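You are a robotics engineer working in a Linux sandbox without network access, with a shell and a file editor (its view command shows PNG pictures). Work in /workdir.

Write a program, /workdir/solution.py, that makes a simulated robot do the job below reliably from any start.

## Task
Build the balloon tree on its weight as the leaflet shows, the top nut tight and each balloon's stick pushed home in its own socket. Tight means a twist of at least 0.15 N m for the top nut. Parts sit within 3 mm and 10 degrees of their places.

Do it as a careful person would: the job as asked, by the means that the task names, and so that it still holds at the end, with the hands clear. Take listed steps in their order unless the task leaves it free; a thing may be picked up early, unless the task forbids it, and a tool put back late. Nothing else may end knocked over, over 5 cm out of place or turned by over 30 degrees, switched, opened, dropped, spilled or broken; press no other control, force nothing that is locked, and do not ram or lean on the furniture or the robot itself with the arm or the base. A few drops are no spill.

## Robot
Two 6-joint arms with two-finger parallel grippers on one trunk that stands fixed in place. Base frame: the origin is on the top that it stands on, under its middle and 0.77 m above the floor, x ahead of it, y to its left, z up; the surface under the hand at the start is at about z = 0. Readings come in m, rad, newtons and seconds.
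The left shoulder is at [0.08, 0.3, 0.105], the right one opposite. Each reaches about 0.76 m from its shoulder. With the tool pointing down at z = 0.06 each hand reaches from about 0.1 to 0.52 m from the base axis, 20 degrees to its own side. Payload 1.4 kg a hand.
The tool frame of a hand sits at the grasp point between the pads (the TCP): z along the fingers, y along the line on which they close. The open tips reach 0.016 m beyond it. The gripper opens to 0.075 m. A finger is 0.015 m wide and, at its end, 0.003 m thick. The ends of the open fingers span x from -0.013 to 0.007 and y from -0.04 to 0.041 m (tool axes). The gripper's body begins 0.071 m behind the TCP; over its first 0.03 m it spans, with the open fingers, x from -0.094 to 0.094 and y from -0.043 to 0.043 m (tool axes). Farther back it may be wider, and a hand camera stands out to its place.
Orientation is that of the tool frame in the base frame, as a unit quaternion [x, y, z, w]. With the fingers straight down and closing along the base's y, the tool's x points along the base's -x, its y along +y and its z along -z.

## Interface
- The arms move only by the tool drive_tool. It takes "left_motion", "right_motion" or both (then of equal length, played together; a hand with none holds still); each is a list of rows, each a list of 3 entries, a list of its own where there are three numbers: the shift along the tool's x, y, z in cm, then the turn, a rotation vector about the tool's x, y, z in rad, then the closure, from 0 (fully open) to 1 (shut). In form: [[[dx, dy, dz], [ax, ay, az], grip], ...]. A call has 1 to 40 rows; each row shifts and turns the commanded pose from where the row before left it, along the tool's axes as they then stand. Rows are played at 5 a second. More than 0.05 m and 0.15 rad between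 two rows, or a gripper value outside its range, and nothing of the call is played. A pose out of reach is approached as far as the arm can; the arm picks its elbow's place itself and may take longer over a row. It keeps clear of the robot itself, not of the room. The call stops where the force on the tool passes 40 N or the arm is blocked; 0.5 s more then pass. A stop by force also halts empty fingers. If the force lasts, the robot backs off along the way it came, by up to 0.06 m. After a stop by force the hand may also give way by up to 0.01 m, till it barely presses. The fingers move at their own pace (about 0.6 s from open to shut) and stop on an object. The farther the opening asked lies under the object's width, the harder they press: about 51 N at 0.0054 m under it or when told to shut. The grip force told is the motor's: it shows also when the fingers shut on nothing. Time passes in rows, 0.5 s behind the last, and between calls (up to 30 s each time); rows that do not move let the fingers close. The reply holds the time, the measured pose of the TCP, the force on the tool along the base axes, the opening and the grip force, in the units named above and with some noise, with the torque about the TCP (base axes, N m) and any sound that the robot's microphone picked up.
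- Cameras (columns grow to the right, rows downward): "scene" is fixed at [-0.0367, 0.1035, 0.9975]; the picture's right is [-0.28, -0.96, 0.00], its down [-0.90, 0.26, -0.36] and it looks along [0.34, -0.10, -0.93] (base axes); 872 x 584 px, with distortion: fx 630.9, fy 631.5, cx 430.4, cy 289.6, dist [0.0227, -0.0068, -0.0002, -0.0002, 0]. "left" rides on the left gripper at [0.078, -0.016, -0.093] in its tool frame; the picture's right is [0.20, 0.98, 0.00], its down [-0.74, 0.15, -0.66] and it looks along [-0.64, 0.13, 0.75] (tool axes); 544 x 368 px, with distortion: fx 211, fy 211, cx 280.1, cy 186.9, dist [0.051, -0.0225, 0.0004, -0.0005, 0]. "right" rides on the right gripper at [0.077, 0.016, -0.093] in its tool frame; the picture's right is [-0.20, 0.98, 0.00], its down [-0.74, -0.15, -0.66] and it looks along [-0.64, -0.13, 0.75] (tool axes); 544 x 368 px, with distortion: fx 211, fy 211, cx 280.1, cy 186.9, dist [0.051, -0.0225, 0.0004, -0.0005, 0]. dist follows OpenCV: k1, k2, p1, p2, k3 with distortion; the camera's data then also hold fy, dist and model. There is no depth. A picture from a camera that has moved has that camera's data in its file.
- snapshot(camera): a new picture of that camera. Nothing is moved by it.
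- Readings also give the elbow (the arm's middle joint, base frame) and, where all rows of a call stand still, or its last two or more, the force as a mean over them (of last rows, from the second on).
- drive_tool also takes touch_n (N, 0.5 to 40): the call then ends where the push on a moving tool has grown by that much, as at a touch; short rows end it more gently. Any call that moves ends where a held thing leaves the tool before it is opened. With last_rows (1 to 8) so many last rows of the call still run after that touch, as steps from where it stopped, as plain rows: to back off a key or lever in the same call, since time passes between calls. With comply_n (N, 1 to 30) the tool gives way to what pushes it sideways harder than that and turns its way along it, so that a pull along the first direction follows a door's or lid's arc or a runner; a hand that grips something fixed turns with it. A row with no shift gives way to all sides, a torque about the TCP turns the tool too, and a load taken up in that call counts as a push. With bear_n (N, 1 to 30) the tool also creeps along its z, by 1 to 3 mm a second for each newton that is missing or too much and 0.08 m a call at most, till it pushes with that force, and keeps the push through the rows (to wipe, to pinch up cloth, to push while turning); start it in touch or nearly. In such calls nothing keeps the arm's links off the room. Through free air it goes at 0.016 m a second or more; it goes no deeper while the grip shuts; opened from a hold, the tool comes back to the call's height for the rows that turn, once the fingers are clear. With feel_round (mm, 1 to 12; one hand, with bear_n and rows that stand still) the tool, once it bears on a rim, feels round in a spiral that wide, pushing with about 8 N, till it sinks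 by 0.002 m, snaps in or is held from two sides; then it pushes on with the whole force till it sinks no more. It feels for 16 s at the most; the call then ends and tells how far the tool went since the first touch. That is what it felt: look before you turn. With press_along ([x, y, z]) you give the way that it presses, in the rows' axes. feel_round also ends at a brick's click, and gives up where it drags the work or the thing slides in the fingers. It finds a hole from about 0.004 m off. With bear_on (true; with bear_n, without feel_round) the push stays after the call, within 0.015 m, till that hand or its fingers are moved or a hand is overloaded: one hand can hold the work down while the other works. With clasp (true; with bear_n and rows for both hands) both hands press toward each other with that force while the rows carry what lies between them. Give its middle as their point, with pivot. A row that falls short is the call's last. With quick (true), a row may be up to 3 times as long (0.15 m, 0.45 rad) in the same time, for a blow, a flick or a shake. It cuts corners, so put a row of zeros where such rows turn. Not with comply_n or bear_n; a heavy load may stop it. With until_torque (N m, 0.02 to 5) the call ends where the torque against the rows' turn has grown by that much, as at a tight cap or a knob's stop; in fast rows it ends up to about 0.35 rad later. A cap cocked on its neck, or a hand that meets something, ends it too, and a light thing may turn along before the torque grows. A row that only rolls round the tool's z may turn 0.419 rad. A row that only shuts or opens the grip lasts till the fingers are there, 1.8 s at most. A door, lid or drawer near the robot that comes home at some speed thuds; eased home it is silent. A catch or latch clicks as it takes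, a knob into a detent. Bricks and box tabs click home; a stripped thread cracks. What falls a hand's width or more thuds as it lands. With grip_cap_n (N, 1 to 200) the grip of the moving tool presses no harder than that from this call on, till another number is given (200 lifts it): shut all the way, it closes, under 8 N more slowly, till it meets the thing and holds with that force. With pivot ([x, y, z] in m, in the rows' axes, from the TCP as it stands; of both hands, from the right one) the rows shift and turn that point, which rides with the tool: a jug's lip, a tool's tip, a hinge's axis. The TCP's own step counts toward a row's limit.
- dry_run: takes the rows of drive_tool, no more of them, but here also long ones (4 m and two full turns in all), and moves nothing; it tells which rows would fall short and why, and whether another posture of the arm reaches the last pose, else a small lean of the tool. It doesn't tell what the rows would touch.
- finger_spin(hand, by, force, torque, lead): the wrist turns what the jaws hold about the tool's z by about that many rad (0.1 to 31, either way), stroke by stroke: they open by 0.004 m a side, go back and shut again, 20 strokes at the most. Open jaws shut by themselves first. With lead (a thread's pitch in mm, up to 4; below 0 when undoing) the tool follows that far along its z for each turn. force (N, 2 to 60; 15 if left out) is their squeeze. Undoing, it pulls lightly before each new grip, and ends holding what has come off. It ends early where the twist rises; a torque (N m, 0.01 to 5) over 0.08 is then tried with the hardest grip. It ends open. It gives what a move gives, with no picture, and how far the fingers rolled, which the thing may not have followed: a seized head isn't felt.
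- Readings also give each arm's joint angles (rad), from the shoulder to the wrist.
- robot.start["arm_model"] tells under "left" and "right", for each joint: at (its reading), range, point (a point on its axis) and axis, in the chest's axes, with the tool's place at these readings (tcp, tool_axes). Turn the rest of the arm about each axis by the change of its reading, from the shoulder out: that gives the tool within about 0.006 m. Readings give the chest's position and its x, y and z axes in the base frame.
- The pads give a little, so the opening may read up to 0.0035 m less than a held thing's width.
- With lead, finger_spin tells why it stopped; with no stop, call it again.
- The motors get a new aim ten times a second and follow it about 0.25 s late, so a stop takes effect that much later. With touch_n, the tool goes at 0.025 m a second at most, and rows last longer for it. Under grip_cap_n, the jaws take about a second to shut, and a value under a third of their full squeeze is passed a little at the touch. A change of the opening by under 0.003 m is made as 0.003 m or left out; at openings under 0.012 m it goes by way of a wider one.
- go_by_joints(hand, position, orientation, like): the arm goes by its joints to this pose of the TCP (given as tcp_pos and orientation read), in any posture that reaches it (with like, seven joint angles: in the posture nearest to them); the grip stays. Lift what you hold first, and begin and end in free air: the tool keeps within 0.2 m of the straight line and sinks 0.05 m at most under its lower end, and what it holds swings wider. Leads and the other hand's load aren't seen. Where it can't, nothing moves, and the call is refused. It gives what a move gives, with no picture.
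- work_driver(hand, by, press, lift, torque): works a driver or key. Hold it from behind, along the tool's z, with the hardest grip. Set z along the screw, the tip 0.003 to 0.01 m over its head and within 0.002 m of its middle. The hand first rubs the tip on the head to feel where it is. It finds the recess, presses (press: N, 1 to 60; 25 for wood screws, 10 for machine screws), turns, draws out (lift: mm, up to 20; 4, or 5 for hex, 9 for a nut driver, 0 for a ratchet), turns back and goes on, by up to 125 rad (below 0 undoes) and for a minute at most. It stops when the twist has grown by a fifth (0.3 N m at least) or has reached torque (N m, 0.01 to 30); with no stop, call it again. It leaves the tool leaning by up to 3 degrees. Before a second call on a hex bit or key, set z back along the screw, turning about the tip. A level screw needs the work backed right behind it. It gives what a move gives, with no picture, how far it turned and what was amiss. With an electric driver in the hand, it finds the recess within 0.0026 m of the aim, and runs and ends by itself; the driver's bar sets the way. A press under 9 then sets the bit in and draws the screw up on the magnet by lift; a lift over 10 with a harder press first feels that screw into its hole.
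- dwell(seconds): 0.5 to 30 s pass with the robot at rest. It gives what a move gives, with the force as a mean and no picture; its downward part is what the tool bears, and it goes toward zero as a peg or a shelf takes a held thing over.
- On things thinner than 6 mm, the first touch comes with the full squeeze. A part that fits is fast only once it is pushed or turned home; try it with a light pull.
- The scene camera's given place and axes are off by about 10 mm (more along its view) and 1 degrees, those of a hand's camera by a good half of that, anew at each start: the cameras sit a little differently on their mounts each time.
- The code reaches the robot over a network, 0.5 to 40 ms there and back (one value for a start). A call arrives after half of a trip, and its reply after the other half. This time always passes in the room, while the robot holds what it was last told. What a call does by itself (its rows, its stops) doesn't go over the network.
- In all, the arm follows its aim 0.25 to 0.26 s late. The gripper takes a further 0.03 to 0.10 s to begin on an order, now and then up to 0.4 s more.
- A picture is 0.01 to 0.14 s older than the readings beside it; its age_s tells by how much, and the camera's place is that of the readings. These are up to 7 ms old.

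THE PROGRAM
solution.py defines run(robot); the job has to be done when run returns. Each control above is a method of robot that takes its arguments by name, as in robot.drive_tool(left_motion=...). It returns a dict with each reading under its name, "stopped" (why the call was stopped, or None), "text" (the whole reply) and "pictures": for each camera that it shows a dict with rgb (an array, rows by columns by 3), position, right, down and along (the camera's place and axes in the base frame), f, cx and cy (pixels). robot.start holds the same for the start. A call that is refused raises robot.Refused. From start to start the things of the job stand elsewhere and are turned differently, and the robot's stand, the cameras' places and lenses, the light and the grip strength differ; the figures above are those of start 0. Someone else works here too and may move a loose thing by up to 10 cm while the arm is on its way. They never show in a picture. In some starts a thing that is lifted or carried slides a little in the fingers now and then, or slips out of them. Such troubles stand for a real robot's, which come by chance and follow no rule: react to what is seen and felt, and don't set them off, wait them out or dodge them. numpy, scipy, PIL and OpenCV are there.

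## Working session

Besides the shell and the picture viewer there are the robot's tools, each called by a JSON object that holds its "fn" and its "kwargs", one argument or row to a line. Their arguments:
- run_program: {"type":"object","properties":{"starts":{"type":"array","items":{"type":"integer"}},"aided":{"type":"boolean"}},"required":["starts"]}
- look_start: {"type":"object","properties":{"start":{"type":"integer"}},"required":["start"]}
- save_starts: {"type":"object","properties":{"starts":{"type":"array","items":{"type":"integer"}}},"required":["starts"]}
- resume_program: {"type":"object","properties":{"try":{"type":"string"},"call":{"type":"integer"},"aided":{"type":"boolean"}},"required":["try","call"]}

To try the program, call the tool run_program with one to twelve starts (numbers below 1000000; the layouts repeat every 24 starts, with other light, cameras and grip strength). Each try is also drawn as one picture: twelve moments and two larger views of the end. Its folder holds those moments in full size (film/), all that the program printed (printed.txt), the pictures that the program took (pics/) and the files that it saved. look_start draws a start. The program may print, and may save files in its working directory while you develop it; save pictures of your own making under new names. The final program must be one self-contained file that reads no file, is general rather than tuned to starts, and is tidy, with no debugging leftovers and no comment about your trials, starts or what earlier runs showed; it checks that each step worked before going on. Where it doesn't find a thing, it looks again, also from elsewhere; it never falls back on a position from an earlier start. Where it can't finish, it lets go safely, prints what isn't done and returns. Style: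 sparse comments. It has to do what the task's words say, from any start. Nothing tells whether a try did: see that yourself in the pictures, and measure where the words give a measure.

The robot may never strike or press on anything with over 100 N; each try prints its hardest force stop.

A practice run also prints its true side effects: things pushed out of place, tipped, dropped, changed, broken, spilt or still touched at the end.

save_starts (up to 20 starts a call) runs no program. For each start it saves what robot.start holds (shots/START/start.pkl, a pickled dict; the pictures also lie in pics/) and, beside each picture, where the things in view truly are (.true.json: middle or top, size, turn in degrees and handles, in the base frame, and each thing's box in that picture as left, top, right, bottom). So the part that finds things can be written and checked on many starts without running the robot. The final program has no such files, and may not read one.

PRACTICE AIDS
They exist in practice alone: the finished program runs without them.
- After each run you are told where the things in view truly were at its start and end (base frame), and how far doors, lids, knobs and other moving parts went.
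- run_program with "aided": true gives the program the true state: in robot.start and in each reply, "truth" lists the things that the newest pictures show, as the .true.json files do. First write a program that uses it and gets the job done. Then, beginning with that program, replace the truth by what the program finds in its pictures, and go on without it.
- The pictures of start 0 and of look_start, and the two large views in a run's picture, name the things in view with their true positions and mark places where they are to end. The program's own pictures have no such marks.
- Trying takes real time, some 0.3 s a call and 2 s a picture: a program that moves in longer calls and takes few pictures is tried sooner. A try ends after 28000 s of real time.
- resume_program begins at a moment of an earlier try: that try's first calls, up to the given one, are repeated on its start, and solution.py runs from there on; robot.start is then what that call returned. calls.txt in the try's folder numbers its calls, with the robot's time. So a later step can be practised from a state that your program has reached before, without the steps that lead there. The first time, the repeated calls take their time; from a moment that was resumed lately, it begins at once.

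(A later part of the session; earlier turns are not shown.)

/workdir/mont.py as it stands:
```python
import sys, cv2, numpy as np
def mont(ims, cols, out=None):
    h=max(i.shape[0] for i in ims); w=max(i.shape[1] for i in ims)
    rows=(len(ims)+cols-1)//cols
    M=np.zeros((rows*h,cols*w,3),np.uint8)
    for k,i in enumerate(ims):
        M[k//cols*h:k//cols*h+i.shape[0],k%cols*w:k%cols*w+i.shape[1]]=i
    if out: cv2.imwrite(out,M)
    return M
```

```bash
cd /workdir && cat src/d_sight.py src/e_world.py
```

```text
# ---------------------------------------------------------------- pictures

HANDS = ('left', 'right')


def camera_pose(picture):
    return pose(frame(picture['along'], picture['right']), picture['position'])


class Shot:
    """One picture; C is the camera's pose and bodies are the (shape, pose) pairs of the robot."""

    def __init__(self, camera, picture, stance):
        self.camera, self.stance = camera, stance
        self.rgb = np.ascontiguousarray(picture['rgb'][..., :3], np.uint8)
        self.gain, self.codes = np.float32([1, 1, 1]) / 255, None
        self.f = np.array([picture['f'], picture.get('fy', picture['f'])])
        self.centre = np.array([picture['cx'], picture['cy']])
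        self.k = np.array(picture.get('dist', np.zeros(5)), float)
        self.size = np.array(self.rgb.shape[1::-1])
        self.C, self.bodies = camera_pose(picture), []
        self.slack = np.zeros(12)

    def project(self, P):
        """Pixels, depths and whether the points lie within the picture."""
        Q = (P - self.C[:3, 3]) @ self.C[:3, :3]
        depth = np.maximum(Q[..., 2], 1e-4)
        x, y = Q[..., 0] / depth, Q[..., 1] / depth
        r2 = x * x + y * y
        r = np.minimum(r2, 2.8)
        k1, k2, p1, p2, k3 = self.k
        scale = 1 + r * (k1 + r * (k2 + r * k3))
        uv = np.stack([x * scale + 2 * p1 * x * y + p2 * (r + 2 * x * x),
                       y * scale + 2 * p2 * x * y + p1 * (r + 2 * y * y)], -1) * self.f + self.centre
        return uv, depth, (depth > 0.015) & (r2 < 2.8) & ((uv > 2) & (uv < self.size - 3)).all(-1)

    def colours(self, uv):
        flat = np.clip(uv, -9, 9999).reshape(-1, 2).astype(np.float32)
        rows = np.zeros((len(flat) // 1024 + 1, 1024, 2), np.float32)
        rows.reshape(-1, 2)[:len(flat)] = flat
        out = cv2.remap(self.rgb, rows, None, cv2.INTER_LINEAR, borderMode=cv2.BORDER_REPLICATE)
        return out.reshape(-1, 3)[:len(flat)].reshape(uv.shape[:-1] + (3,)) * self.gain

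    def blank(self, bodies, afresh=False):
        """Mark the pixels that the bodies cover as telling nothing."""
        if afresh or self.codes is None:
            self.codes = colour_code(self.rgb * self.gain)
            bodies = self.bodies + bodies
        for shape, T in bodies:
            for *_, corners in shape.solids:
                uv, depth, _ = self.project(apply(T, corners))
                if depth.min() > 0.01:
                    hull = cv2.convexHull(np.clip(uv, -5000, 5000).round().astype(np.int32))
                    cv2.fillConvexPoly(self.codes, hull, -1)
                    cv2.polylines(self.codes, [hull], True, -1, 3)

    def look_up(self, P):
        """Colour codes at the points; -1 where they can't be seen."""
        uv, _, inside = self.project(P)
        u, v = np.moveaxis((uv * inside[..., None] + 0.5).astype(np.int32), -1, 0)
        return np.where(inside, self.codes[v, u], -1)

    def hidden(self, P, bodies):
        out = np.zeros(len(P), bool)
        for shape, T in bodies:
            R, p = T[:3, :3], T[:3, 3]
            i = np.flatnonzero(~out)
            out[i] = shape.hides((self.C[:3, 3] - p) @ R, (P[i] - p) @ R)
        return out

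    def in_front(self, shape, T, bodies):
        """Those bodies that might hide part of the shape."""
        if not bodies:
            return []
        eye = self.C[:3, 3]
        to = apply(T, shape.middle) - eye
        others = np.array([apply(B, s.middle) for s, B in bodies]) - eye
        radii = np.array([s.radius for s, _ in bodies])
        spread = np.arcsin(np.minimum(radii / norm(others), 1)) + np.arcsin(min(shape.radius / norm(to), 1))
        near = ((angle(others, to) < spread) | (norm(others) < radii)) & (norm(others) - radii < norm(to) + shape.radius)
        return [b for b, k in zip(bodies, near) if k]


class Edges:
    """The visible edges of one shape in one shot, and where the picture has them."""

    def __init__(self, shot, shape, T, bodies, spacing=2.5):
        self.shot, self.shape = shot, shape
        eye = (shot.C[:3, 3] - T[:3, 3]) @ T[:3, :3]
        i, outward, rim = shape.contour(eye)
        P = apply(T, shape.P[i])
        uv, depth, inside = shot.project(P)
        along = shot.project(P + shape.T[i] @ T[:3, :3].T * 1e-4)[0] - uv
        pixels = norm(along) * 1e4 * shape.length[i]
        keep = inside & (np.diff(np.r_[0, np.cumsum(np.minimum(pixels / spacing, 1)) // 1]) > 0)
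        keep[keep] = ~shape.hides(eye, shape.P[i[keep]])
        keep[keep] = ~shot.hidden(P[keep], shot.in_front(shape, T, bodies))
        self.i, self.rim = i[keep], rim[keep]
        aside = shot.project(P[keep] + outward[keep] @ T[:3, :3].T * 1e-4)[0] - uv[keep]
        self.side = np.sign(along[keep, 0] * aside[:, 1] - along[keep, 1] * aside[:, 0] + 1e-12)
        self.count = len(self.i)

    def place(self, T):
        """Project the samples; W tells how far each moves across its edge for a twist of the shape."""
        shot, shape = self.shot, self.shape
        P = apply(T, shape.P[self.i])
        moved, depth, _ = shot.project(P + 1e-5 * np.vstack([np.zeros(3), np.eye(3)])[:, None])
        self.uv, self.scale = moved[0], shot.f[0] / depth[0]
        J = (moved[1:] - moved[0]) * 1e5
        along = unit(np.einsum('nk,knc->nc', shape.T[self.i] @ T[:3, :3].T, J))
        self.normal = np.c_[-along[:, 1], along[:, 0]] * self.side[:, None]
        g = np.einsum('knc,nc->nk', J, self.normal)
        self.W = np.hstack([g, np.cross(P, g)])
        arms = P - np.average(P, 0, shape.slop[self.i] ** 2)
        self.bent = np.cross(arms, g) / np.sqrt(np.average(norm(arms) ** 2, 0, shape.slop[self.i] ** 2) + 1e-6)

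    def search(self, reach):
        """Look across each edge, up to reach pixels, for the step in colour that suits it best."""
        shape, n = self.shape, self.count
        reach = np.clip(reach + 2 * shape.slop[self.i] * self.scale, 2, 40)
        step = np.maximum(reach / 16, 0.5)
        half = int(np.ceil((reach / step).max())) + 6
        t = np.arange(-half, half + 1) * step[:, None]
        line = self.uv[:, None] + t[..., None] * self.normal[:, None]
        beside = self.normal[:, None, ::-1] * [0.9, -0.9]
        rgb = self.shot.colours(np.stack([line - beside, line, line + beside])).mean(0)
        paint = PAINT_TABLE[shape.paint[self.i, None], colour_code(rgb)]
        slope = np.sqrt(np.sum((rgb[:, 2:] - rgb[:, :-2]) ** 2, -1))
        slope = (slope[:, :-2] + 2 * slope[:, 1:-1] + slope[:, 2:]) / 4
        a, b, c = slope[:, 3:-5], slope[:, 4:-4], slope[:, 5:-3]
        sums = np.cumsum(np.c_[np.zeros(n), paint], 1)
        mean = (sums[:, 4:] - sums[:, :-4]) / 4
        inner, outer = mean[:, :-9], mean[:, 9:]
        suits = np.where(self.rim[:, None], (0.15 + inner) * (1.1 - 0.7 * outer), 0.1 + 0.4 * (inner + outer))
        t = t[:, 6:-6]
        score = ((b >= a) & (b > c)) * b * b / (b * b + 0.05 ** 2) * suits * np.exp(-2 * (t / reach[:, None]) ** 2)
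        score[np.abs(t) > reach[:, None]] = 0
        k = (np.arange(n), score.argmax(1))
        a, b, c = a[k], b[k], c[k]
        self.r = t[k] + step * np.clip((a - c) / np.minimum(2 * (a - 2 * b + c), -1e-9), -0.5, 0.5)
        self.strength = b * b / (b * b + 0.05 ** 2) * np.minimum(suits[k] / 0.5, 1) * (score[k] > 0)
        self.trust = self.strength * score[k] / (score.sum(1) + 1e-9)
        self.sigma = np.sqrt(0.45 ** 2 + (shape.slop[self.i] * self.scale) ** 2 + (0.1 * reach) ** 2)

    def equations(self, wobble=8e-5):
        """Normal equations for a twist of the shape, allowing for bloom and for model error."""
        w = self.trust / self.sigma ** 2 / (1 + (self.r / (1.5 * self.sigma)) ** 2) ** 1.5
        w *= min(1, (60 / max(self.trust.sum(), 1)) ** 0.5) * 0.6
        slop = np.maximum(0.8 * self.shape.slop[self.i, None], wobble)
        J = np.c_[self.W, self.rim * (0.3 + 0.3 * self.shape.slop[self.i] * self.scale), self.W[:, :3] * slop, self.bent * slop]
        H, b = J.T @ (J * w[:, None]), J.T @ (w * self.r)
        K = H[:6, 6:] @ np.linalg.inv(H[6:, 6:] + np.eye(7))
        return H[:6, :6] - K @ H[6:, :6], b[:6] - K @ b[6:]

    def agreement(self):
        """The share of the edges that the picture bears out."""
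        return np.sum(self.strength * np.exp(-0.25 * (self.r / self.sigma) ** 2)) / max(self.count, 1)


def adjoint(T):
    """Maps a twist in the axes of T to a twist about the base's origin."""
    R, p = T[:3, :3], T[:3, 3]
    return np.block([[R, np.cross(p, R.T).T], [np.zeros((3, 3)), R]])


# ---------------------------------------------------------------- estimate of robot and things

LINK_MASS = ((0, (0, 0, 0)), (1.3, (0, 0, 0.14)), (1.0, (-0.055, 0, 0.125)), (0.45, (-0.05, 0, 0.05)),
             (0.35, (0, 0, 0.005)), (0.65, (-0.035, 0, -0.08)))
JOINT_AXIS = (2, 1, 1, 1, 0, 2)
FLEX = np.array([0.0006, 0.0014, 0.005, 0.014, 0.013])
BACKLASH = np.array([0.0036, 0.0006, 0.0005, 0.0007, 0.0017, 0.002])


def read_joints(hand, reading):
    """The joint angles, made finer by the reading of the tool's pose."""
    q = np.delete(reading[hand + '_joint angles'], 2)
    T = fk(hand, q)
    R = Rotation.from_quat(reading[hand + '_orientation']).as_matrix()
    weight = np.repeat([7.0, 1.0], 3)
    J = jacobian(hand, q) * weight[:, None]
    miss = np.r_[reading[hand + '_tcp_pos'] - T[:3, 3], rlog(R @ T[:3, :3].T)] * weight
    return q + np.linalg.solve(J.T @ J + np.eye(6), J.T @ miss)


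def joint_twists(hand, frames):
    axes = np.array([F[:3, k] for F, k in zip(frames, JOINT_AXIS)])
    if hand == 'left':
        axes *= np.array([-1, 1, 1, 1, -1, -1])[:, None]
    points = np.array([F[:3, 3] for F in frames[:5] + frames[4:5]])
    return np.vstack([np.cross(points, axes).T, axes.T])


def gravity_torque(hand, q):
    frames = links(hand, q)
    loads = [np.r_[0, 0, -9.81 * m, np.cross(apply(F, c), [0, 0, -9.81 * m])] for F, (m, c) in zip(frames, LINK_MASS)]
    return np.sum(np.cumsum(loads[::-1], 0)[::-1] * joint_twists(hand, frames).T, 1)


def finger_poses(tool, gap):
    return [tool @ side @ pose(None, [0, gap / 2, 0]) for side in (np.eye(4), MIRROR)]


class Stance:
    """One arm's readings: joint angles, the way each joint last went, and the opening."""

    def __init__(self, hand, q, way, gap):
        self.q, self.way, self.gap = np.array(q), np.array(way), gap
        self.terms = np.hstack([np.eye(6), np.eye(6), np.diag(gravity_torque(hand, q))[:, 1:], -np.diag(way)])


class Thing:
    def __init__(self, kind, T, at):
        self.kind, self.shape, self.T, self.at = kind, SHAPES[kind], T, at
        self.parent, self.seen, self.agreement, self.worth, self.sure = None, 0, 0, 0, False


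class World:
    """A Gaussian estimate of the arms' errors, the cameras' places and the things' poses."""

    DRIFT = 0.001
    PLAY = 0.0006

    def __init__(self, start):
        self.cov, self.things = np.zeros((0, 0)), []
        self.mount, self.mount_at, self.error, self.error_at, self.foot, self.foot_at = {}, {}, {}, {}, {}, {}
        for hand in HANDS:
            tool = pose(Rotation.from_quat(start[hand + '_orientation']).as_matrix(), start[hand + '_tcp_pos'])
            self.mount[hand] = inv(tool) @ camera_pose(start['pictures'][hand])
            self.mount_at[hand] = self.grow([0.004, 0.004, 0.007] + [0.008] * 3)
            self.error[hand] = np.r_[np.zeros(12), FLEX, BACKLASH]
            self.error_at[hand] = self.grow(np.r_[0.013, 0.009, 0.009, [0.038] * 3, [0] * 6, 0.7 * FLEX, 0.4 * BACKLASH])
            self.foot[hand] = links(hand, np.zeros(6))[0] @ pose(ry(-0.019))
            self.foot_at[hand] = self.grow([0.012, 0.004, 0.004, 0.005, 0.012, 0.002])
        self.mount['scene'] = camera_pose(start['pictures']['scene'])
        self.mount_at['scene'] = self.grow([0.01, 0.01, 0.02] + [0.02] * 3)
        # The errors go together so that the fingertips lie within some millimetres of their readings.
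        frames = self.frames({hand: Stance(hand, read_joints(hand, start), np.zeros(6), 0) for hand in HANDS})
        J = np.vstack([(adjoint(inv(frames[hand][0][-1])) @ frames[hand][1])[:3, :-12] for hand in HANDS])
        self.cov -= self.cov @ J.T @ np.linalg.solve(J @ self.cov @ J.T + 0.004 ** 2 * np.eye(6), J @ self.cov)

    def grow(self, sigma):
        n = len(self.cov)
        self.cov = np.pad(self.cov, (0, len(sigma)))
        self.cov[n:, n:] = np.diag(np.square(sigma))
        return slice(n, len(self.cov))

    def add(self, kind, T, sigma):
        self.things.append(Thing(kind, T, self.grow(sigma)))
        return self.things[-1]

    def reset(self, thing, parent, T, cov):
        """Forget what was known of the thing's pose."""
        thing.parent, thing.T = parent, T
        self.cov[thing.at, :] = self.cov[:, thing.at] = 0
        self.cov[thing.at, thing.at] = cov

    def loosen(self, thing, cov):
        self.cov[thing.at, thing.at] += cov

    def wander(self, hand, distance):
        """The part of an arm's error that no model catches changes as the posture does."""
        keep, at = np.exp(-distance ** 2), np.arange(6, 12) + self.error_at[hand].start
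        self.error[hand][6:12] *= keep
        self.cov[at] *= keep
        self.cov[:, at] *= keep
        self.cov[at, at] += self.DRIFT ** 2 * (1 - keep ** 2)

    def stand(self, hand):
        """Takes poses from the arm's own frame to where they truly are."""
        return self.foot[hand] @ mirrored(hand, pose(None, -BASE))

    def true_q(self, hand, stance):
        return stance.q + stance.terms @ self.error[hand]

    def frames(self, stances, slack=np.zeros(12)):
        """Link frames of both arms, and how the tools move with the unknowns (the last 12 are play)."""
        out = {None: ([np.eye(4)], np.zeros((6, len(self.cov) + 12)))}
        for k, hand in enumerate(HANDS):
            frames = list(self.stand(hand) @ links(hand, self.true_q(hand, stances[hand]) + slack[6 * k:6 * k + 6]))
            A = np.zeros((6, len(self.cov) + 12))
            A[:, self.foot_at[hand]] = adjoint(self.foot[hand])
            J = joint_twists(hand, frames)
            A[:, self.error_at[hand]] = J @ stances[hand].terms
            A[:, len(self.cov) + 6 * k:][:, :6] = J
            out[hand] = frames, A
        return out

    def locate(self, thing, frames):
        if isinstance(thing.parent, Thing):
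            P, A = self.locate(thing.parent, frames)
        else:
            P, A = frames[thing.parent][0][-1], frames[thing.parent][1]
        T, A = P @ thing.T, A.copy()
        A[:, thing.at] += adjoint(T)
        return T, A

    def attach(self, thing, parent, stances):
        """Let the thing ride on a hand or on another thing from now on (None: it stays put)."""
        frames, n = self.frames(stances), len(self.cov)
        T, before = self.locate(thing, frames)
        thing.parent, thing.T = parent, np.eye(4)
        thing.T = inv(self.locate(thing, frames)[0]) @ T
        F = np.eye(n)
        F[thing.at] += (adjoint(inv(T)) @ (before - self.locate(thing, frames)[1]))[:, :n]
        self.cov = F @ self.cov @ F.T

    def aim(self, shot):
        frames = self.frames(shot.stance, shot.slack)
        (*_, tool), A = frames[shot.camera if shot.camera in HANDS else None]
        shot.C, A = tool @ self.mount[shot.camera], A.copy()
        A[:, self.mount_at[shot.camera]] += adjoint(shot.C)
        shot.bodies, shot.fingers = [], []
        for hand in HANDS:
            arm = frames[hand][0]
            pads = finger_poses(arm[5], shot.stance[hand].gap)
            shot.bodies += [(FINGER, T) for T in pads] + [(PALM, arm[5])]
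            shot.bodies += list(zip(LINKS, arm))[:5 if hand == shot.camera else 6]
            if hand == shot.camera:
                shot.fingers = pads
        return frames, A

    def memo(self):
        return self.cov.copy(), dict(self.mount), dict(self.error), dict(self.foot), [thing.T for thing in self.things]

    def recall(self, memo):
        self.cov, self.mount, self.error, self.foot = (part.copy() for part in memo[:4])
        for thing, T in zip(self.things, memo[4]):
            thing.T = T

    def nudge(self, dx):
        for camera, at in self.mount_at.items():
            self.mount[camera] = self.mount[camera] @ twist(dx[at])
        for hand, at in self.error_at.items():
            self.error[hand] = self.error[hand] + dx[at]
            self.foot[hand] = self.foot[hand] @ twist(dx[self.foot_at[hand]])
        for thing in self.things:
            thing.T = thing.T @ twist(dx[thing.at])

    def absorb(self, shots, things, play=PLAY, rounds=7, fingers=False, reach=36):
        """Fit the estimate to the edges of the things in the shots."""
        n = len(self.cov)
        x, cov, play_cov = np.zeros(n), self.cov, np.eye(12) * play ** 2
        edges, first = {}, {}
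        for shot in shots:
            shot.slack = np.zeros(12)
        for turn in range(rounds):
            H, b, backs = np.zeros((n, n)), np.zeros(n), []
            for shot in shots:
                frames, camera = self.aim(shot)
                placed = {thing: self.locate(thing, frames) for thing in self.things}
                targets = [(thing, thing.shape) + placed[thing] for thing in things]
                if fingers:
                    targets += [(k, FINGER, T, frames[shot.camera][1]) for k, T in enumerate(shot.fingers)]
                Hs, bs = np.zeros((n + 12, n + 12)), np.zeros(n + 12)
                for key, shape, T, A in targets:
                    if turn % 3 == 0:
                        bodies = shot.bodies + [(other.shape, at[0]) for other, at in placed.items()]
                        edges[shot, key] = Edges(shot, shape, T, [body for body in bodies if body[1] is not T])
                    e = edges[shot, key]
                    if e.count < 6:
                        continue
                    A = A - camera
                    e.place(T)
                    if (shot, key) not in first:
                        first[shot, key] = A[:, :n] @ self.cov @ A[:, :n].T + A[:, n:] @ play_cov @ A[:, n:].T
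                    spread = np.sqrt(np.sum(e.W @ first[shot, key] * e.W, 1))
                    e.search(1.5 + np.minimum(3 * spread, reach) * max(0, 1 - turn / (rounds - 1.5)) ** 2)
                    H6, b6 = e.equations()
                    Hs += A.T @ H6 @ A
                    bs += A.T @ b6
                K = np.linalg.inv(Hs[n:, n:] + np.eye(12) / play ** 2)
                rest = bs[n:] - shot.slack / play ** 2
                H += Hs[:n, :n] - Hs[:n, n:] @ K @ Hs[n:, :n]
                b += bs[:n] - Hs[:n, n:] @ K @ rest
                backs.append((K @ rest, K @ Hs[n:, :n]))
            cov = np.linalg.solve(np.eye(n) + self.cov @ H, self.cov)
            dx = cov @ (b + H @ x) - x
            x += dx
            self.nudge(dx)
            for shot, (own, linked) in zip(shots, backs):
                shot.slack = shot.slack + own - linked @ dx
        self.cov = (cov + cov.T) / 2
        for shot in shots:
            self.aim(shot)
        return {key: e for key, e in edges.items() if e.count >= 6}
```

```bash
cd /workdir && cat x.py && ls runs | tail -40 && cat t120.py t122.py
```

```text
"""Dev harness: logging wrappers, checkpoints, resume."""
import dev,pickle,os,sys,glob,traceback,resource,time; from sol import *
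import sol
from off import KIND,draw
T0=time.time()
U=np.array([1e3,1e3,1e3,57.3,57.3,57.3])
TROUBLE=[0,5]; WALL=[4800]; LOG=[None]; DEPTH=[0]; PICS=[True]
def say(*a):
    s='  '*DEPTH[0]+' '.join(str(x) for x in a)
    if LOG[0]: LOG[0].write(s+'\n'); LOG[0].flush()
    else: print(s)
dev.print=say
def now(job):
    r=job.robot
    return '#%d t%.0f'%(r.n,next((l[2]['t'] for l in r.log[::-1] if 't' in l[2]),0)) if r is not None and hasattr(r,'log') else ''
def save(job,tag=None):
    r=job.robot
    if r.log and 't' not in r.log[-1][2]: job.call('dwell',seconds=.5)
    job.robot=None; tag=tag or 'ck%04d'%r.n
    job.rng=RNG.bit_generator.state; pickle.dump((r.n,job),open(tag+'.pkl','wb')); job.robot=r
    if r.log: open('ck.txt','a').write('%s %d %.3f %s\n'%(tag,r.n,r.log[-1][2]['t'],key(r.log[-1][2])))
def key(r): return ','.join('%.3f'%x for h in HANDS for x in r[h+'_tcp_pos'])
def offline(run,tag):
    if isinstance(tag,int): tag='ck%04d'%min((int(f[-8:-4]) for f in glob.glob('/workdir/runs/%s/ck[0-9]*.pkl'%run)),key=lambda n:abs(n-tag))
    return pickle.load(open('/workdir/runs/%s/%s.pkl'%(run,tag),'rb'))[1]
def resumed(robot):
    S=os.getcwd().split('_')[-1]; best=None; k=np.array(key(robot.start).split(','),float)
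    for f in sorted(glob.glob('/workdir/runs/*_%s/ck.txt'%S)):
        for l in open(f):
            tag,n,t,kk=l.split(); d=abs(float(t)-robot.start['t'])/100+np.abs(np.array(kk.split(','),float)-k).max()
            if best is None or d<=best[0]: best=d,os.path.dirname(f)+'/'+tag+'.pkl'
    n,job=pickle.load(open(best[1],'rb')); job.robot=dev.Rec(robot,n); RNG.bit_generator.state=job.rng; say('resumed',best); return job
def desc(g):
    z=(inv(g.spot)@g.G)[:3,2]; return '%s/a%d/z%.0f'%(g.name,np.degrees(np.arctan2(z[0],-z[2])),g.spot[2,3]*1e3)
def short(a):
    if isinstance(a,Thing): return a.kind
    if isinstance(a,Place): return '<%s>'%a.name
    if isinstance(a,Grasp): return desc(a)
    if isinstance(a,np.ndarray): return str((a[:3,3]*1e3).round().astype(int)) if a.shape==(4,4) else str(a.round(3)) if a.size<7 else '..'
    if isinstance(a,(list,tuple)): return '('+' '.join(map(short,a[:7]))+')'
    if isinstance(a,float): return '%.4g'%a
    if isinstance(a,(Shape,Shot)): return '.'
    return str(a)
def true(job,*kinds): return ' | '.join('%s %s y%s t%s'%(KIND[t['name']],[round(c*1e3) for c in t['centre']],t.get('yaw'),t.get('tilt')) for t in job.robot.truth or [] if KIND.get(t['name']) in kinds)
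def wrap_method(name,enter=True,after=None):
    cls=next(c for c in Builder.__mro__ if name in vars(c)); f=vars(cls)[name]
    def g(s,*a,**k):
        t0=time.process_time(); head='%s %s'%(name,' '.join(map(short,a)))
        if enter: say(head,now(s))
        DEPTH[0]+=1
        try: r=f(s,*a,**k)
        except Setback as e:
            if not getattr(e,'told',0): e.told=1; say('!! %s (in %s) %s'%(e,name,now(s)))
            raise
        finally: DEPTH[0]-=1
        if after: say(('  -> ' if enter else head+' -> ')+after(s,r,*a),'' if enter else now(s),'cpu%.0f'%(time.process_time()-t0) if time.process_time()-t0>3 else '')
        return r
    setattr(cls,name,g)
def arm(s,h): a=s.arms[h]; return 'gap%.1f F%s'%(a.gap*1e3,a.force.round().astype(int))
def rel(s,h,place,S): return 'rel%s %s'%((untwist(inv(s.site(place)@S)@s.where(s.held(h)))*U).round(1),arm(s,h))
for n in 'survey stand_weight take hand_over set_down screw_nut recover take_stock tour examine inspect look_over stand_down brace'.split(): wrap_method(n)
wrap_method('put',True,lambda s,r,h,p:'off %s TRUE %s'%((untwist(inv(s.site(p))@s.where(s.placed[p]))*U).round(1),true(s,p.kind,'weight')))
wrap_method('best_stand',False,lambda s,r:'%s yaw %d from %s yaw %d, %s'%(short(r),np.degrees(heading(r[:3,0])),short(s.weight.T),np.degrees(heading(s.weight.T[:3,0])),np.round(max(s.debug[0])[2][::-1],2)))
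wrap_method('choose',False,lambda s,r,*a:short(r)+' spin'*s.any_spin+' effort'*(s.tries>20))
wrap_method('locate',False,lambda s,r,b:'%s %s'%(r,short(b.T)))
wrap_method('gather',False,lambda s,r,*a:' '.join('%s%s/t%d/%.2f'%(t.kind,short(t.T),np.degrees(angle(t.T[:3,2],EZ)),t.worth) for t in r)+' missing %s'%s.missing())
wrap_method('line_up',False,lambda s,r,h,p,S,c:rel(s,h,p,S))
wrap_method('sink',False,lambda s,r,h,p,S,up,j:'%s %s'%(r,rel(s,h,p,S)))
_fi=Builder.feel_in
def feel_in(s,h,p,S,mouth):
    tr=[]; _o=s.offset
    def off(t,p,S,*a):
        D=inv(s.site(p)@S)@s.where(t); b=apply(D,[0,0,t.shape.corners[:,2].min()]); tr.append('%.1f,%.1f,%.1f'%(b[0]*1e3,b[1]*1e3,(D[2,3]-mouth)*1e3)); return _o(t,p,S,*a)
    s.offset=off
    try: r=_fi(s,h,p,S,mouth)
    finally: del s.offset
    say('feel_in',r,' '.join(tr),arm(s,h),now(s)); return r
Builder.feel_in=feel_in
wrap_method('slide_home',False,lambda s,r,h,p,S,c:'%s %s'%(r,rel(s,h,p,S)))
_do=Handler.draw_out
def draw_out(s,h,foot,depth):
    n=s.robot.n; T=s.tool(h); r=_do(s,h,foot,depth); say('draw_out',r,'steps',s.robot.n-n,((apply(s.tool(h),foot)-apply(T,foot))*1e3).round(1),arm(s,h),now(s)); return r
Handler.draw_out=draw_out
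_sf=Rig.set_free_gap
def set_free_gap(s,h,gap):
    n=s.robot.n; T=s.tool(h)
    try: _sf(s,h,gap)
    except Setback as e: say('!! %s (in set_free_gap) %s'%(e,now(s))); e.told=1; raise
    if s.robot.n>n+1: say('backed off',h,((s.tool(h)-T)[:3,3]*1e3).round(),now(s))
Rig.set_free_gap=set_free_gap
_rx=Rig.relax
def relax(s,h):
    q={k:a.q for k,a in s.arms.items()}; _rx(s,h); d=[np.abs(a.q-q[k]).max() for k,a in s.arms.items()]
    if max(d)>.012: say('relax moved',h,np.round(d,3),now(s))
Rig.relax=relax
_ft=Handler.fetch
def fetch(s,h,t,g,T):
    _ft(s,h,t,g,T); say('fetched block %d/%.2f board %d/%.2f'%(s.block.seen,s.block.agreement,s.board.seen,s.board.agreement))
Handler.fetch=fetch
wrap_method('grip',False,lambda s,r,h,t,*a:arm(s,h))
wrap_method('tighten',False,lambda s,r,h,idle:'%s Mz %s'%(r,[l[2][h+'_wrist_torque'][2] for l in s.robot.log[-12:]]))
wrap_method('turn_nut',False,lambda s,r,*a:'%.2f'%r)
_cl=Handler.check_load
def check_load(s,h,*a,**k):
    t=s.held(h); T=t.T
    try: _cl(s,h,*a,**k)
    finally: say('load',t.kind,'moved',(untwist(t.T@inv(T))*U).round(1),arm(s,h))
Handler.check_load=check_load
_study=Watcher.study
def study(s,shots,things):
    if s.robot is None: return _study(s,shots,things)
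    lost=_study(s,shots,things); shown=list(dict.fromkeys([*things,*s.tree(),*lost]))
    if shots and shots[0].camera!='scene' or lost:
        say('look #%d %s:'%(s.robot.n,'+'.join(x.camera[0] for x in shots)),' '.join('%s %d/%.2f%s'%(t.kind,t.seen,t.agreement,'!'*(t in lost)) for t in shown if t.seen and (t in things or t in lost or t is s.weight or t.agreement<.15 and t.seen>40)))
    for x in shots if PICS[0] and len(shots)<5 else []:
        if x.camera=='scene' and not lost: continue
        es=[]; B=s.bodies(HANDS)+[(t.shape,s.where(t)) for t in s.world.things if t.parent in HANDS]
        for t in shown:
            T=s.where(t); e=Edges(x,t.shape,T,x.bodies+[b for b in B if norm(b[1]-T).max()>1e-9])
            if e.count>2: e.place(T); e.search(np.full(e.count,1.5)); es.append(e)
        cv2.imwrite('look_%s.jpg'%x.n,draw(x,es,2 if x.camera!='scene' else 1.25))
    return lost
Watcher.study=study
_snap=Rig.snap
def snap(s,c):
    x=_snap(s,c); x.n='%d%s'%(s.robot.n,c[0])
    pickle.dump((x.n,c,x.stance,x.f,x.centre,x.k,x.gain,cv2.imencode('.png',x.rgb,[cv2.IMWRITE_PNG_COMPRESSION,1])[1]),open('raw_%s.pkl'%x.n,'wb')); return x
def raw(run,n):
    n,c,st,f,ce,k,gain,png=pickle.load(open('/workdir/runs/%s/raw_%s.pkl'%(run,n),'rb'))
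    x=Shot(c,dict(rgb=cv2.imdecode(png,1),f=f[0],fy=f[1],cx=ce[0],cy=ce[1],dist=k,along=EZ,right=EX,position=0*EZ),st); x.gain,x.n=gain,n; return x
_play=Rig.play
def play(s,h,aims,**o):
    a=s.arms[h]; q0,a0,w0,n0=a.q,a.aim,a.way,s.robot.n; r=_play(s,h,aims,**o)
    pickle.dump(dict(n=s.robot.n,n0=n0,h=h,q0=q0,a0=a0,w0=w0,aims=np.array(aims),q=a.q,F=a.force,M=r[h+'_wrist_torque'],gap=a.gap,t=r['t'],by=[f.name for f in traceback.extract_stack(limit=9) if 'sol.py' in f.filename][::-1],truth=r.get('truth') if len(aims)>999 else None),open('moves.pkl','ab')); return r
Rig.play=play
def moves(run):
    f=open('/workdir/runs/%s/moves.pkl'%run,'rb'); out=[]
    while True:
        try: out.append(pickle.load(f))
        except EOFError: return out
Rig.snap=snap
_adv=Builder.advance
def advance(s):
    save(s); say('== ck',now(s),'cpu %.0f wall %.0f'%(time.process_time(),time.time()-T0))
    if time.time()-T0>WALL[0]: raise RuntimeError('out of wall time')
    return _adv(s)
Builder.advance=advance
_rec=Builder.recover
def recover(s):
    TROUBLE[0]+=1
    if TROUBLE[0]>TROUBLE[1]: raise RuntimeError('too many setbacks')
    s.in_trouble=True; save(s); s.in_trouble=False; say('== ck (trouble)',now(s)); return _rec(s)
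Builder.recover=recover
def shot_of(run,n,cam):
    import json; f='/workdir/runs/%s/pics/%03d_%s'%(run,n,cam); p=json.load(open(f+'.json')); p['rgb']=cv2.imread(f+'.png')[...,::-1]; return p
def full(robot,steps=None):
    LOG[0]=open('log.txt','w'); job=None
    try:
        if robot.start['t']>0: job=resumed(robot)
        else: job=Builder(dev.Rec(robot)); job.survey()
        if steps: steps(job)
        else:
            if getattr(job,'in_trouble',False): job.recover()
            job.build(); job.stand_down()
        print('undone',job.undone(),now(job),'cpu %.0f'%time.process_time(),'rss %d'%(resource.getrusage(0).ru_maxrss/1024))
    except Exception:
        print(''.join(traceback.format_exc().splitlines(True)[-3:])); say(traceback.format_exc())
        if job: save(job,'crash')
_snap2=Rig.snap
def snap2(s,c):
    x=_snap2(s,c); t=next((l[2]['t'] for l in s.robot.log[::-1] if 't' in l[2]),0)
    rows=[(KIND.get(q['name']),q['centre'],q.get('yaw'),q.get('tilt')) for q in s.robot.truth or [] if KIND.get(q['name']) in (*BALLOONS,'weight','hub2','hub4')]
    pickle.dump((s.robot.n,t,rows),open('truth.pkl','ab')); return x
Rig.snap=snap2
def spins(s): return ' '.join('%s%+.0f'%(p.kind[:2],np.degrees(s.spin(p)[1])) for p in PLACES if p.kind in ASKEW and p in s.placed)
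_ttf=Builder.turn_to_front
def turn_to_front(s,p):
    say('turn_to_front',p.name,spins(s),now(s)); DEPTH[0]+=1
    try: r=_ttf(s,p)
    except Setback as e:
        if not getattr(e,'told',0): e.told=1; say('!! %s (in turn_to_front) %s'%(e,now(s)))
        raise
    finally: DEPTH[0]-=1
    say('  ->',r,spins(s),'TRUE',true(s,p.kind,'weight'),now(s)); return r
Builder.turn_to_front=turn_to_front
044_start102
044_start103
044_start104
044_start105
044_start106
044_start107
044_start108
044_start109
045_start200
045_start201
045_start202
045_start203
045_start204
045_start205
045_start206
045_start207
045_start208
045_start209
046_start207
047_start204
048_start210
048_start211
048_start212
048_start213
048_start214
048_start215
048_start216
048_start217
048_start218
048_start219
048_start220
048_start221
049_start222
049_start223
049_start224
049_start225
049_start226
049_start227
049_start228
049_start229
from x import *
PICS[0]=False; LOG[0]=open('/dev/null','w')
import json
def show(w,run,tag):
    for h in HANDS:
        p=json.load(open('runs/%s/pics/000_%s.json'%(run,h))); sd=np.sqrt(w.cov.diagonal())
        m0=w.m0[h]
        print(tag,h[0],'err',(w.error[h][:6]*1e3).round(),'sd',(sd[w.error_at[h]][:6]*1e3).round(1),'flex',(w.error[h][12:17]/FLEX).round(1),'mount',(untwist(inv(m0)@w.mount[h])*1e3).round(1),'foot',(untwist(inv(links(h,np.zeros(6))[0])@w.foot[h])*1e3).round(1))
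import pickle
for run in sys.argv[1:]:
    job=offline(run,0); w=job.world
    w.m0={h:offline(run,0).world.mount[h] for h in HANDS}
    for h in HANDS:
        sd=np.sqrt(w.cov.diagonal())
        print(run[-3:],h[0],'err',(w.error[h][:6]*1e3).round().astype(int),'sd',(sd[w.error_at[h]][:6]*1e3).round(1),'flex',(w.error[h][12:17]/FLEX).round(1),'cam',(w.mount[h][:3,3]*1e3).round(1),'foot',(untwist(inv(links(h,np.zeros(6))[0])@w.foot[h])*1e3).round().astype(int))
from t121 import *
from mont import mont
run=sys.argv[1]; w=World(start_of(run)); w0=World(start_of(run)); shots=survey_shots(run); read_table(w,shots)
ed=w.absorb(shots[1:],w.things[:3],rounds=1,fingers=True,reach=2)
ims=[draw(x,[e for (y,k),e in ed.items() if y is x],1.45) for x in (shots[11],shots[14],shots[16],shots[1])]
mont(ims,2,'v/a.png')
for h in HANDS: print(h,'%.2f'%agreement([e for (x,key),e in ed.items() if x.camera==h and key not in w.things]))
```

```bash
cd /workdir && for d in runs/*; do n=$(ls $d/raw_*.pkl 2>/dev/null | wc -l); if [ $n -gt 20 ] && [ -f $d/raw_1s.pkl ]; then echo -n "$(basename $d) "; fi; done; echo; ls shots | tr '\n' ' '; ls runs/049_start229/raw_* | sed 's/.*raw_//' | sort -n | head -24 | tr '\n' ' '; df -h /workdir | tail -1
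```

```text
0 1 10 11 12 13 14 15 16 17 18 19 2 20 21 22 225 226 228 229 23 24 25 26 27 28 29 3 30 31 32 33 34 35 36 37 38 39 4 5 6 7 8 9 3s.pkl 5l.pkl 7l.pkl 9l.pkl 11l.pkl 13l.pkl 15l.pkl 17l.pkl 19l.pkl 21l.pkl 23l.pkl 26r.pkl 28r.pkl 30r.pkl 32r.pkl 34r.pkl 36r.pkl 38r.pkl 40r.pkl 42r.pkl 44r.pkl 46s.pkl 48s.pkl 51l.pkl /dev/vda        252G   29G   53G  36% /
```

```bash
cd /workdir && cat src/j_watch.py
```

```text
# ---------------------------------------------------------------- keeping track of things

SURVEY = np.array([[0.32, -0.25, 1.96, 1.33, 0.91, 1.94], [-0.84, -0.1, 1.82, 1.28, 0.76, 1.89], [0.39, -0.32, 1.73, 1.45, 1.61, 0.79],
                   [0.6, -0.02, 1.57, 1.16, 2.18, 1.93], [1.29, -0.39, 1.76, 1.45, 1.79, 0.88], HOME, [0.04, -0.53, 1.87, 1.32, 1.49, -1.4],
                   [0.65, -0.17, 1.85, 1.37, 2.21, -1.9], [1.26, -0.53, 2.15, 1.32, 2.35, -1.4], [-0.74, -0.21, 1.62, 1.43, 1.5, -1.79]])
WEIGHT_ROOM = limb(drum(0.1, 0, 0.1, 0.13, 8))
ON_ROD = ('sleeve', 'hub4', 'hub2')
STAR = np.vstack([np.zeros(3), np.eye(3), -np.eye(3)])


def attitudes_of_tool(hand, toward, n):
    """Random turns of the tool, of the kind that the arm can take up near a point."""
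    q = RNG.uniform([-0.6, 0, 0, 1.1, 0.35, -1.9], [0.6, 0, 0, 3.3, 2.8, 1.9], (n, 6))
    q[:, 0] += heading(apply(mirrored(hand, pose(None, -BASE)), toward) * [1, -1 if hand == 'left' else 1, 1])
    return fk(hand, q)[:, :3, :3]


def sharpness(eye, point, axis):
    """How well a picture from the eye pins the point down in each direction; a stick along the axis shows little along itself."""
    v = unit(point - eye)
    along = axis - (v @ axis)[..., None] * v
    blind = 0.95 * v[..., None] * v[..., None, :] + 0.75 * along[..., None] * along[..., None, :]
    return (np.eye(3) - blind) / np.maximum(norm(point - eye), 0.11)[..., None, None] ** 2


def seen_share(eye, point, bodies, size):
    P = point + 0.4 * size * STAR + size * unit(eye - point)
    hidden = np.zeros(len(P), bool)
    for shape, T in bodies:
        hidden |= shape.hides((eye - T[:3, 3]) @ T[:3, :3], (P - T[:3, 3]) @ T[:3, :3])
    return 1 - hidden.mean()


class Watcher(Rig):
    """Finds the things, and checks on them."""

    def sweep(self, hand, postures):
        aims = [self.arms[hand].aim]
        for q in postures:
            aims += eased(hand, aims[-1], q)
        if self.play(hand, aims[1:] + aims[-1:])['stopped']:
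            raise Setback('the %s arm was held up' % hand)

    def survey(self):
        for hand in HANDS:
            self.sweep(hand, [HOME, PARK])
        scene = self.snap('scene')
        for _ in range(3):
            shots = [scene]
            for hand in HANDS:
                for q in SURVEY:
                    self.sweep(hand, [q])
                    shots.append(self.snap(hand))
                self.sweep(hand, [PARK])
            scene = self.snap('scene')
            if not changed(shots[0], scene):
                break
        self.gains = read_table(self.world, shots)
        self.block, self.board, self.weight, self.leaflet = self.world.things
        for thing in self.world.things:
            thing.sure = True
        self.gather(shots)

    def parts(self, kinds=NEEDED):
        return [thing for thing in self.world.things if thing.kind in kinds]

    def tree(self):
        return [thing for thing in self.world.things if self.weight in (thing, thing.parent)]

    def missing(self):
        return {kind: n - len(self.parts([kind])) for kind, n in NEEDED.items() if len(self.parts([kind])) < n}

    def gather(self, shots, wanted=None, deck=False, **options):
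        """Add those of the missing parts to the world that the shots show, on the boards, the table or also the weight's deck."""
        known, found = self.bodies(HANDS), []
        for kind, worth, T, sigma in find_parts(wanted or self.missing(), shots, known, known[:2 + deck], **options):
            found.append(self.world.add(kind, T, np.zeros(6)))
            self.world.reset(found[-1], None, T, doubt(kind, T, sigma / 2))
            found[-1].worth, found[-1].sure = worth, kind in BALLOONS and T[2, 2] > 0.95 and worth > 1
        return found

    def lose(self, thing):
        self.world.things.remove(thing)

    def look(self, cameras, things=()):
        return self.heed(self.study([self.snap(camera) for camera in cameras], things))

    def heed(self, lost):
        for thing in lost:
            thing.sure = False
        if self.weight in lost:
            raise Setback('the weight is not where it was')
        return lost

    def study(self, shots, things):
        """Refine the estimate; gives the things that the shots don't show where they should be."""
        things = list(dict.fromkeys([*things, self.block, self.board, *self.tree()]))
        memo, lost = self.world.memo(), []
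        while True:
            things = [thing for thing in things if thing not in lost and thing.parent not in lost]
            edges = self.world.absorb(shots, things)
            for thing in things:
                own = [e for (_, key), e in edges.items() if key is thing]
                thing.seen, thing.agreement = sum(e.count for e in own), agreement(own)
            amiss = [t for t in things if t.seen > 25 and t.agreement < 0.2 * t.seen / (t.seen + 20)
                     and not (t.parent is self.weight and t.kind in ON_ROD)]
            if not amiss:
                return lost
            lost += amiss
            self.world.recall(memo)

    def eye(self, hand):
        return (self.tool(hand) @ self.world.mount[hand])[:3, 3]

    def vantage(self, hand, point, eyes=(), keep_off=(), facing=None, axis=np.zeros(3), level=False):
        """A posture from which the hand's camera adds most to what the eyes see of the point, or None."""
        n, mount, here = 4000, self.world.mount[hand], self.posture(hand)
        room, bodies = self.room(hand, gap=NARROW), self.bodies((hand,))
        room.bodies += keep_off
        known = sum(sharpness(eye, point, axis) for eye in eyes) + np.eye(3)
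        size = 0.006 if level else 0.013 if axis.any() else 0.022

        def best(q):
            C = room.tool(q) @ mount
            x, y, z = apply(inv(C), point[None])[:, 0].T
            ok = (np.abs(x) < 0.75 * z) & (-y > 0.1 * z) & (-y < 0.6 * z) & (z > 0.1) & (room.margin(q) > 0.15) & (q[:, 0] < 1.9)
            ok[ok] = room.clearance(q[ok]) > 0.018
            q, places = q[ok], C[ok, :3, 3]
            blur = np.sum(np.linalg.inv(known + sharpness(places, point, axis)) * (np.eye(3) - 0.9 * np.outer(axis, axis)), (1, 2))
            cost = np.log(blur) + np.minimum(norm(q - here), 0.1) + 0.06 * norm(q - here)
            cost += 6 * level * np.maximum(unit(places - point) @ axis - 0.25, 0)
            targets = np.broadcast_to(point, places.shape)
            if facing is not None:
                along = unit(places - point) @ facing
                cost = cost - 3 * np.log(np.minimum(np.abs(along) / norm(facing), 0.8) + 0.05)
                targets = point + np.sign(along)[:, None] * facing
            return q[sorted(np.argsort(cost)[:50], key=lambda i: cost[i] - 3 * seen_share(places[i], targets[i], bodies, size))[:6]]

        ray = unit(np.c_[RNG.uniform(-0.7, 0.7, n), RNG.uniform(-0.55, -0.15, n), np.ones(n)])
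        spot = apply(mount, ray * RNG.uniform(0.13, 0.38, (n, 1)))
        R = attitudes_of_tool(hand, point, n)
        q, margin = room.solve(pose(R, point - (R @ spot[..., None])[..., 0]))
        q = best(np.vstack([here, q[margin > 0.15]]))
        for spread in (0.15, 0.07):
            q = best(np.vstack([q, np.repeat(q, 60, 0) + RNG.normal(size=(60 * len(q), 6)) * spread * [0.5, 1, 1, 1, 1, 2]]))
        return q[0] if len(q) else None

    def observe(self, hand, point, *arguments, **options):
        """Bring the hand's camera to a vantage, if there is one that it can get to."""
        for _ in range(2):
            q = self.vantage(hand, point, *arguments, **options)
            if q is not None:
                if self.arms[hand].gap > NARROW + 0.004:
                    self.set_free_gap(hand, NARROW)
                route = self.way_to(hand, q, (0.02, 0.014))
                if route:
                    self.travel(hand, q, route)
                    return True
        return False

    def close_up(self, point, shots, facing=None):
        """One more shot of a point, by the nearer hand if it can."""
        for hand in HANDS[::1 if point[1] > 0 else -1]:
            if norm(self.tool(OTHER[hand])[:3, 3] - point) < 0.1:
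                self.stow(OTHER[hand])
            if not self.held(hand) and self.observe(hand, point, [shot.C[:3, 3] for shot in shots], facing=facing):
                return [self.snap(hand)]
        return []

    def examine(self, thing):
        """Look at a loose part from close by, and fit it afresh."""
        shots = []
        for least in (0.7, 0.85):
            point = apply(thing.T, heart_of(thing.kind))
            for _ in range(2):
                shots += self.close_up(point, shots)
            self.study(shots[-2:], [])
            self.lose(thing)
            deck = bool(floor_height(point, [(self.weight.shape, self.weight.T)]))
            found = self.gather(shots + [self.snap('scene')], {thing.kind: 1}, deck, least=least, guesses=[thing.T],
                                low=point[:2] - 0.12, high=point[:2] + 0.12)
            if not found:
                self.refuted.append((thing.kind, point))
                raise Setback('the %s is not where it was' % thing.kind)
            thing = found[0]
            if thing.worth > 1.1 and norm(apply(thing.T, heart_of(thing.kind)) - point) < 0.03:
                break
        self.study(shots, found)
        for _ in range(4 if thing.kind == 'nut' else 0):
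            vote = socket_side(thing.T, shots, self.bodies((*HANDS, thing)))
            if vote < 0:
                self.world.reset(thing, None, thing.T @ pose(rx(PI)), self.world.cov[thing.at, thing.at].diagonal() * np.eye(6))
            if abs(vote) > 0.25:
                break
            shots = self.close_up(thing.T[:3, 3], shots, thing.T[:3, 2] * NUT / 2) + shots
            self.study(shots[:1], found)
        thing.sure = True

    def tour(self):
        """Shots of the whole table, taken with heed to what stands on it."""
        shots = []
        for hand in HANDS:
            self.travel(hand, PARK)
        for hand in HANDS:
            for q in SURVEY:
                if self.room(hand).clearance(q)[0] > 0.03:
                    self.travel(hand, q)
                    shots.append(self.snap(hand))
            self.travel(hand, PARK)
        return shots + [self.snap('scene')]

    def locate(self, base):
        """Make sure of where the weight or a board stands; tells whether it has moved."""
        before = base.T
        riders = [t for t in self.parts() if t.parent is None and floor_height(apply(t.T, heart_of(t.kind)), [(base.shape, before)]) > 0]
        self.world.loosen(base, 9 * NUDGED)
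        for attempt in range(3):
            shots = self.tour() if attempt == 2 else [self.snap(camera) for camera in ('scene', *HANDS)]
            if base in self.study(shots, []) or base.seen < 40:
                near = np.linspace(-0.12, 0.12, 9)
                T = find_standing(base.kind, shots, before[0, 3] + near, before[1, 3] + near, heading(before[:3, 0]) + 5 * near)[0]
                self.world.reset(base, None, T, np.diag(np.square([0.008, 0.008, 0, 0, 0, 0.06])))
                if base in self.study(shots, []) or base.agreement < 0.3:
                    base.T = before
                    self.unknown = [(WEIGHT_ROOM, before)] * (base is self.weight)
                    for hand in HANDS:
                        self.travel(hand, PARK)
                    continue
            self.unknown, base.sure = [], True
            moved = differ(base.kind, before, base.T, 0.006, 0.05)
            for thing in riders if moved else []:
                T = base.T @ inv(before) @ thing.T
                self.world.reset(thing, None, T, doubt(thing.kind, T, SEATED / 2))
            return moved
        raise Setback('the %s cannot be found' % base.kind)

    def take_stock(self):
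        """Check on all loose parts, and look for the missing ones."""
        shots = self.tour()
        for thing in self.study(shots, [thing for thing in self.parts() if thing.parent is None]):
            if thing.kind in NEEDED and thing.parent is None:
                self.lose(thing)
        self.gather(shots, but=self.refuted)
        if self.missing():
            self.gather(shots, deck=True, least=0.95, but=self.refuted, low=self.weight.T[:2, 3] - 0.1, high=self.weight.T[:2, 3] + 0.1)
```

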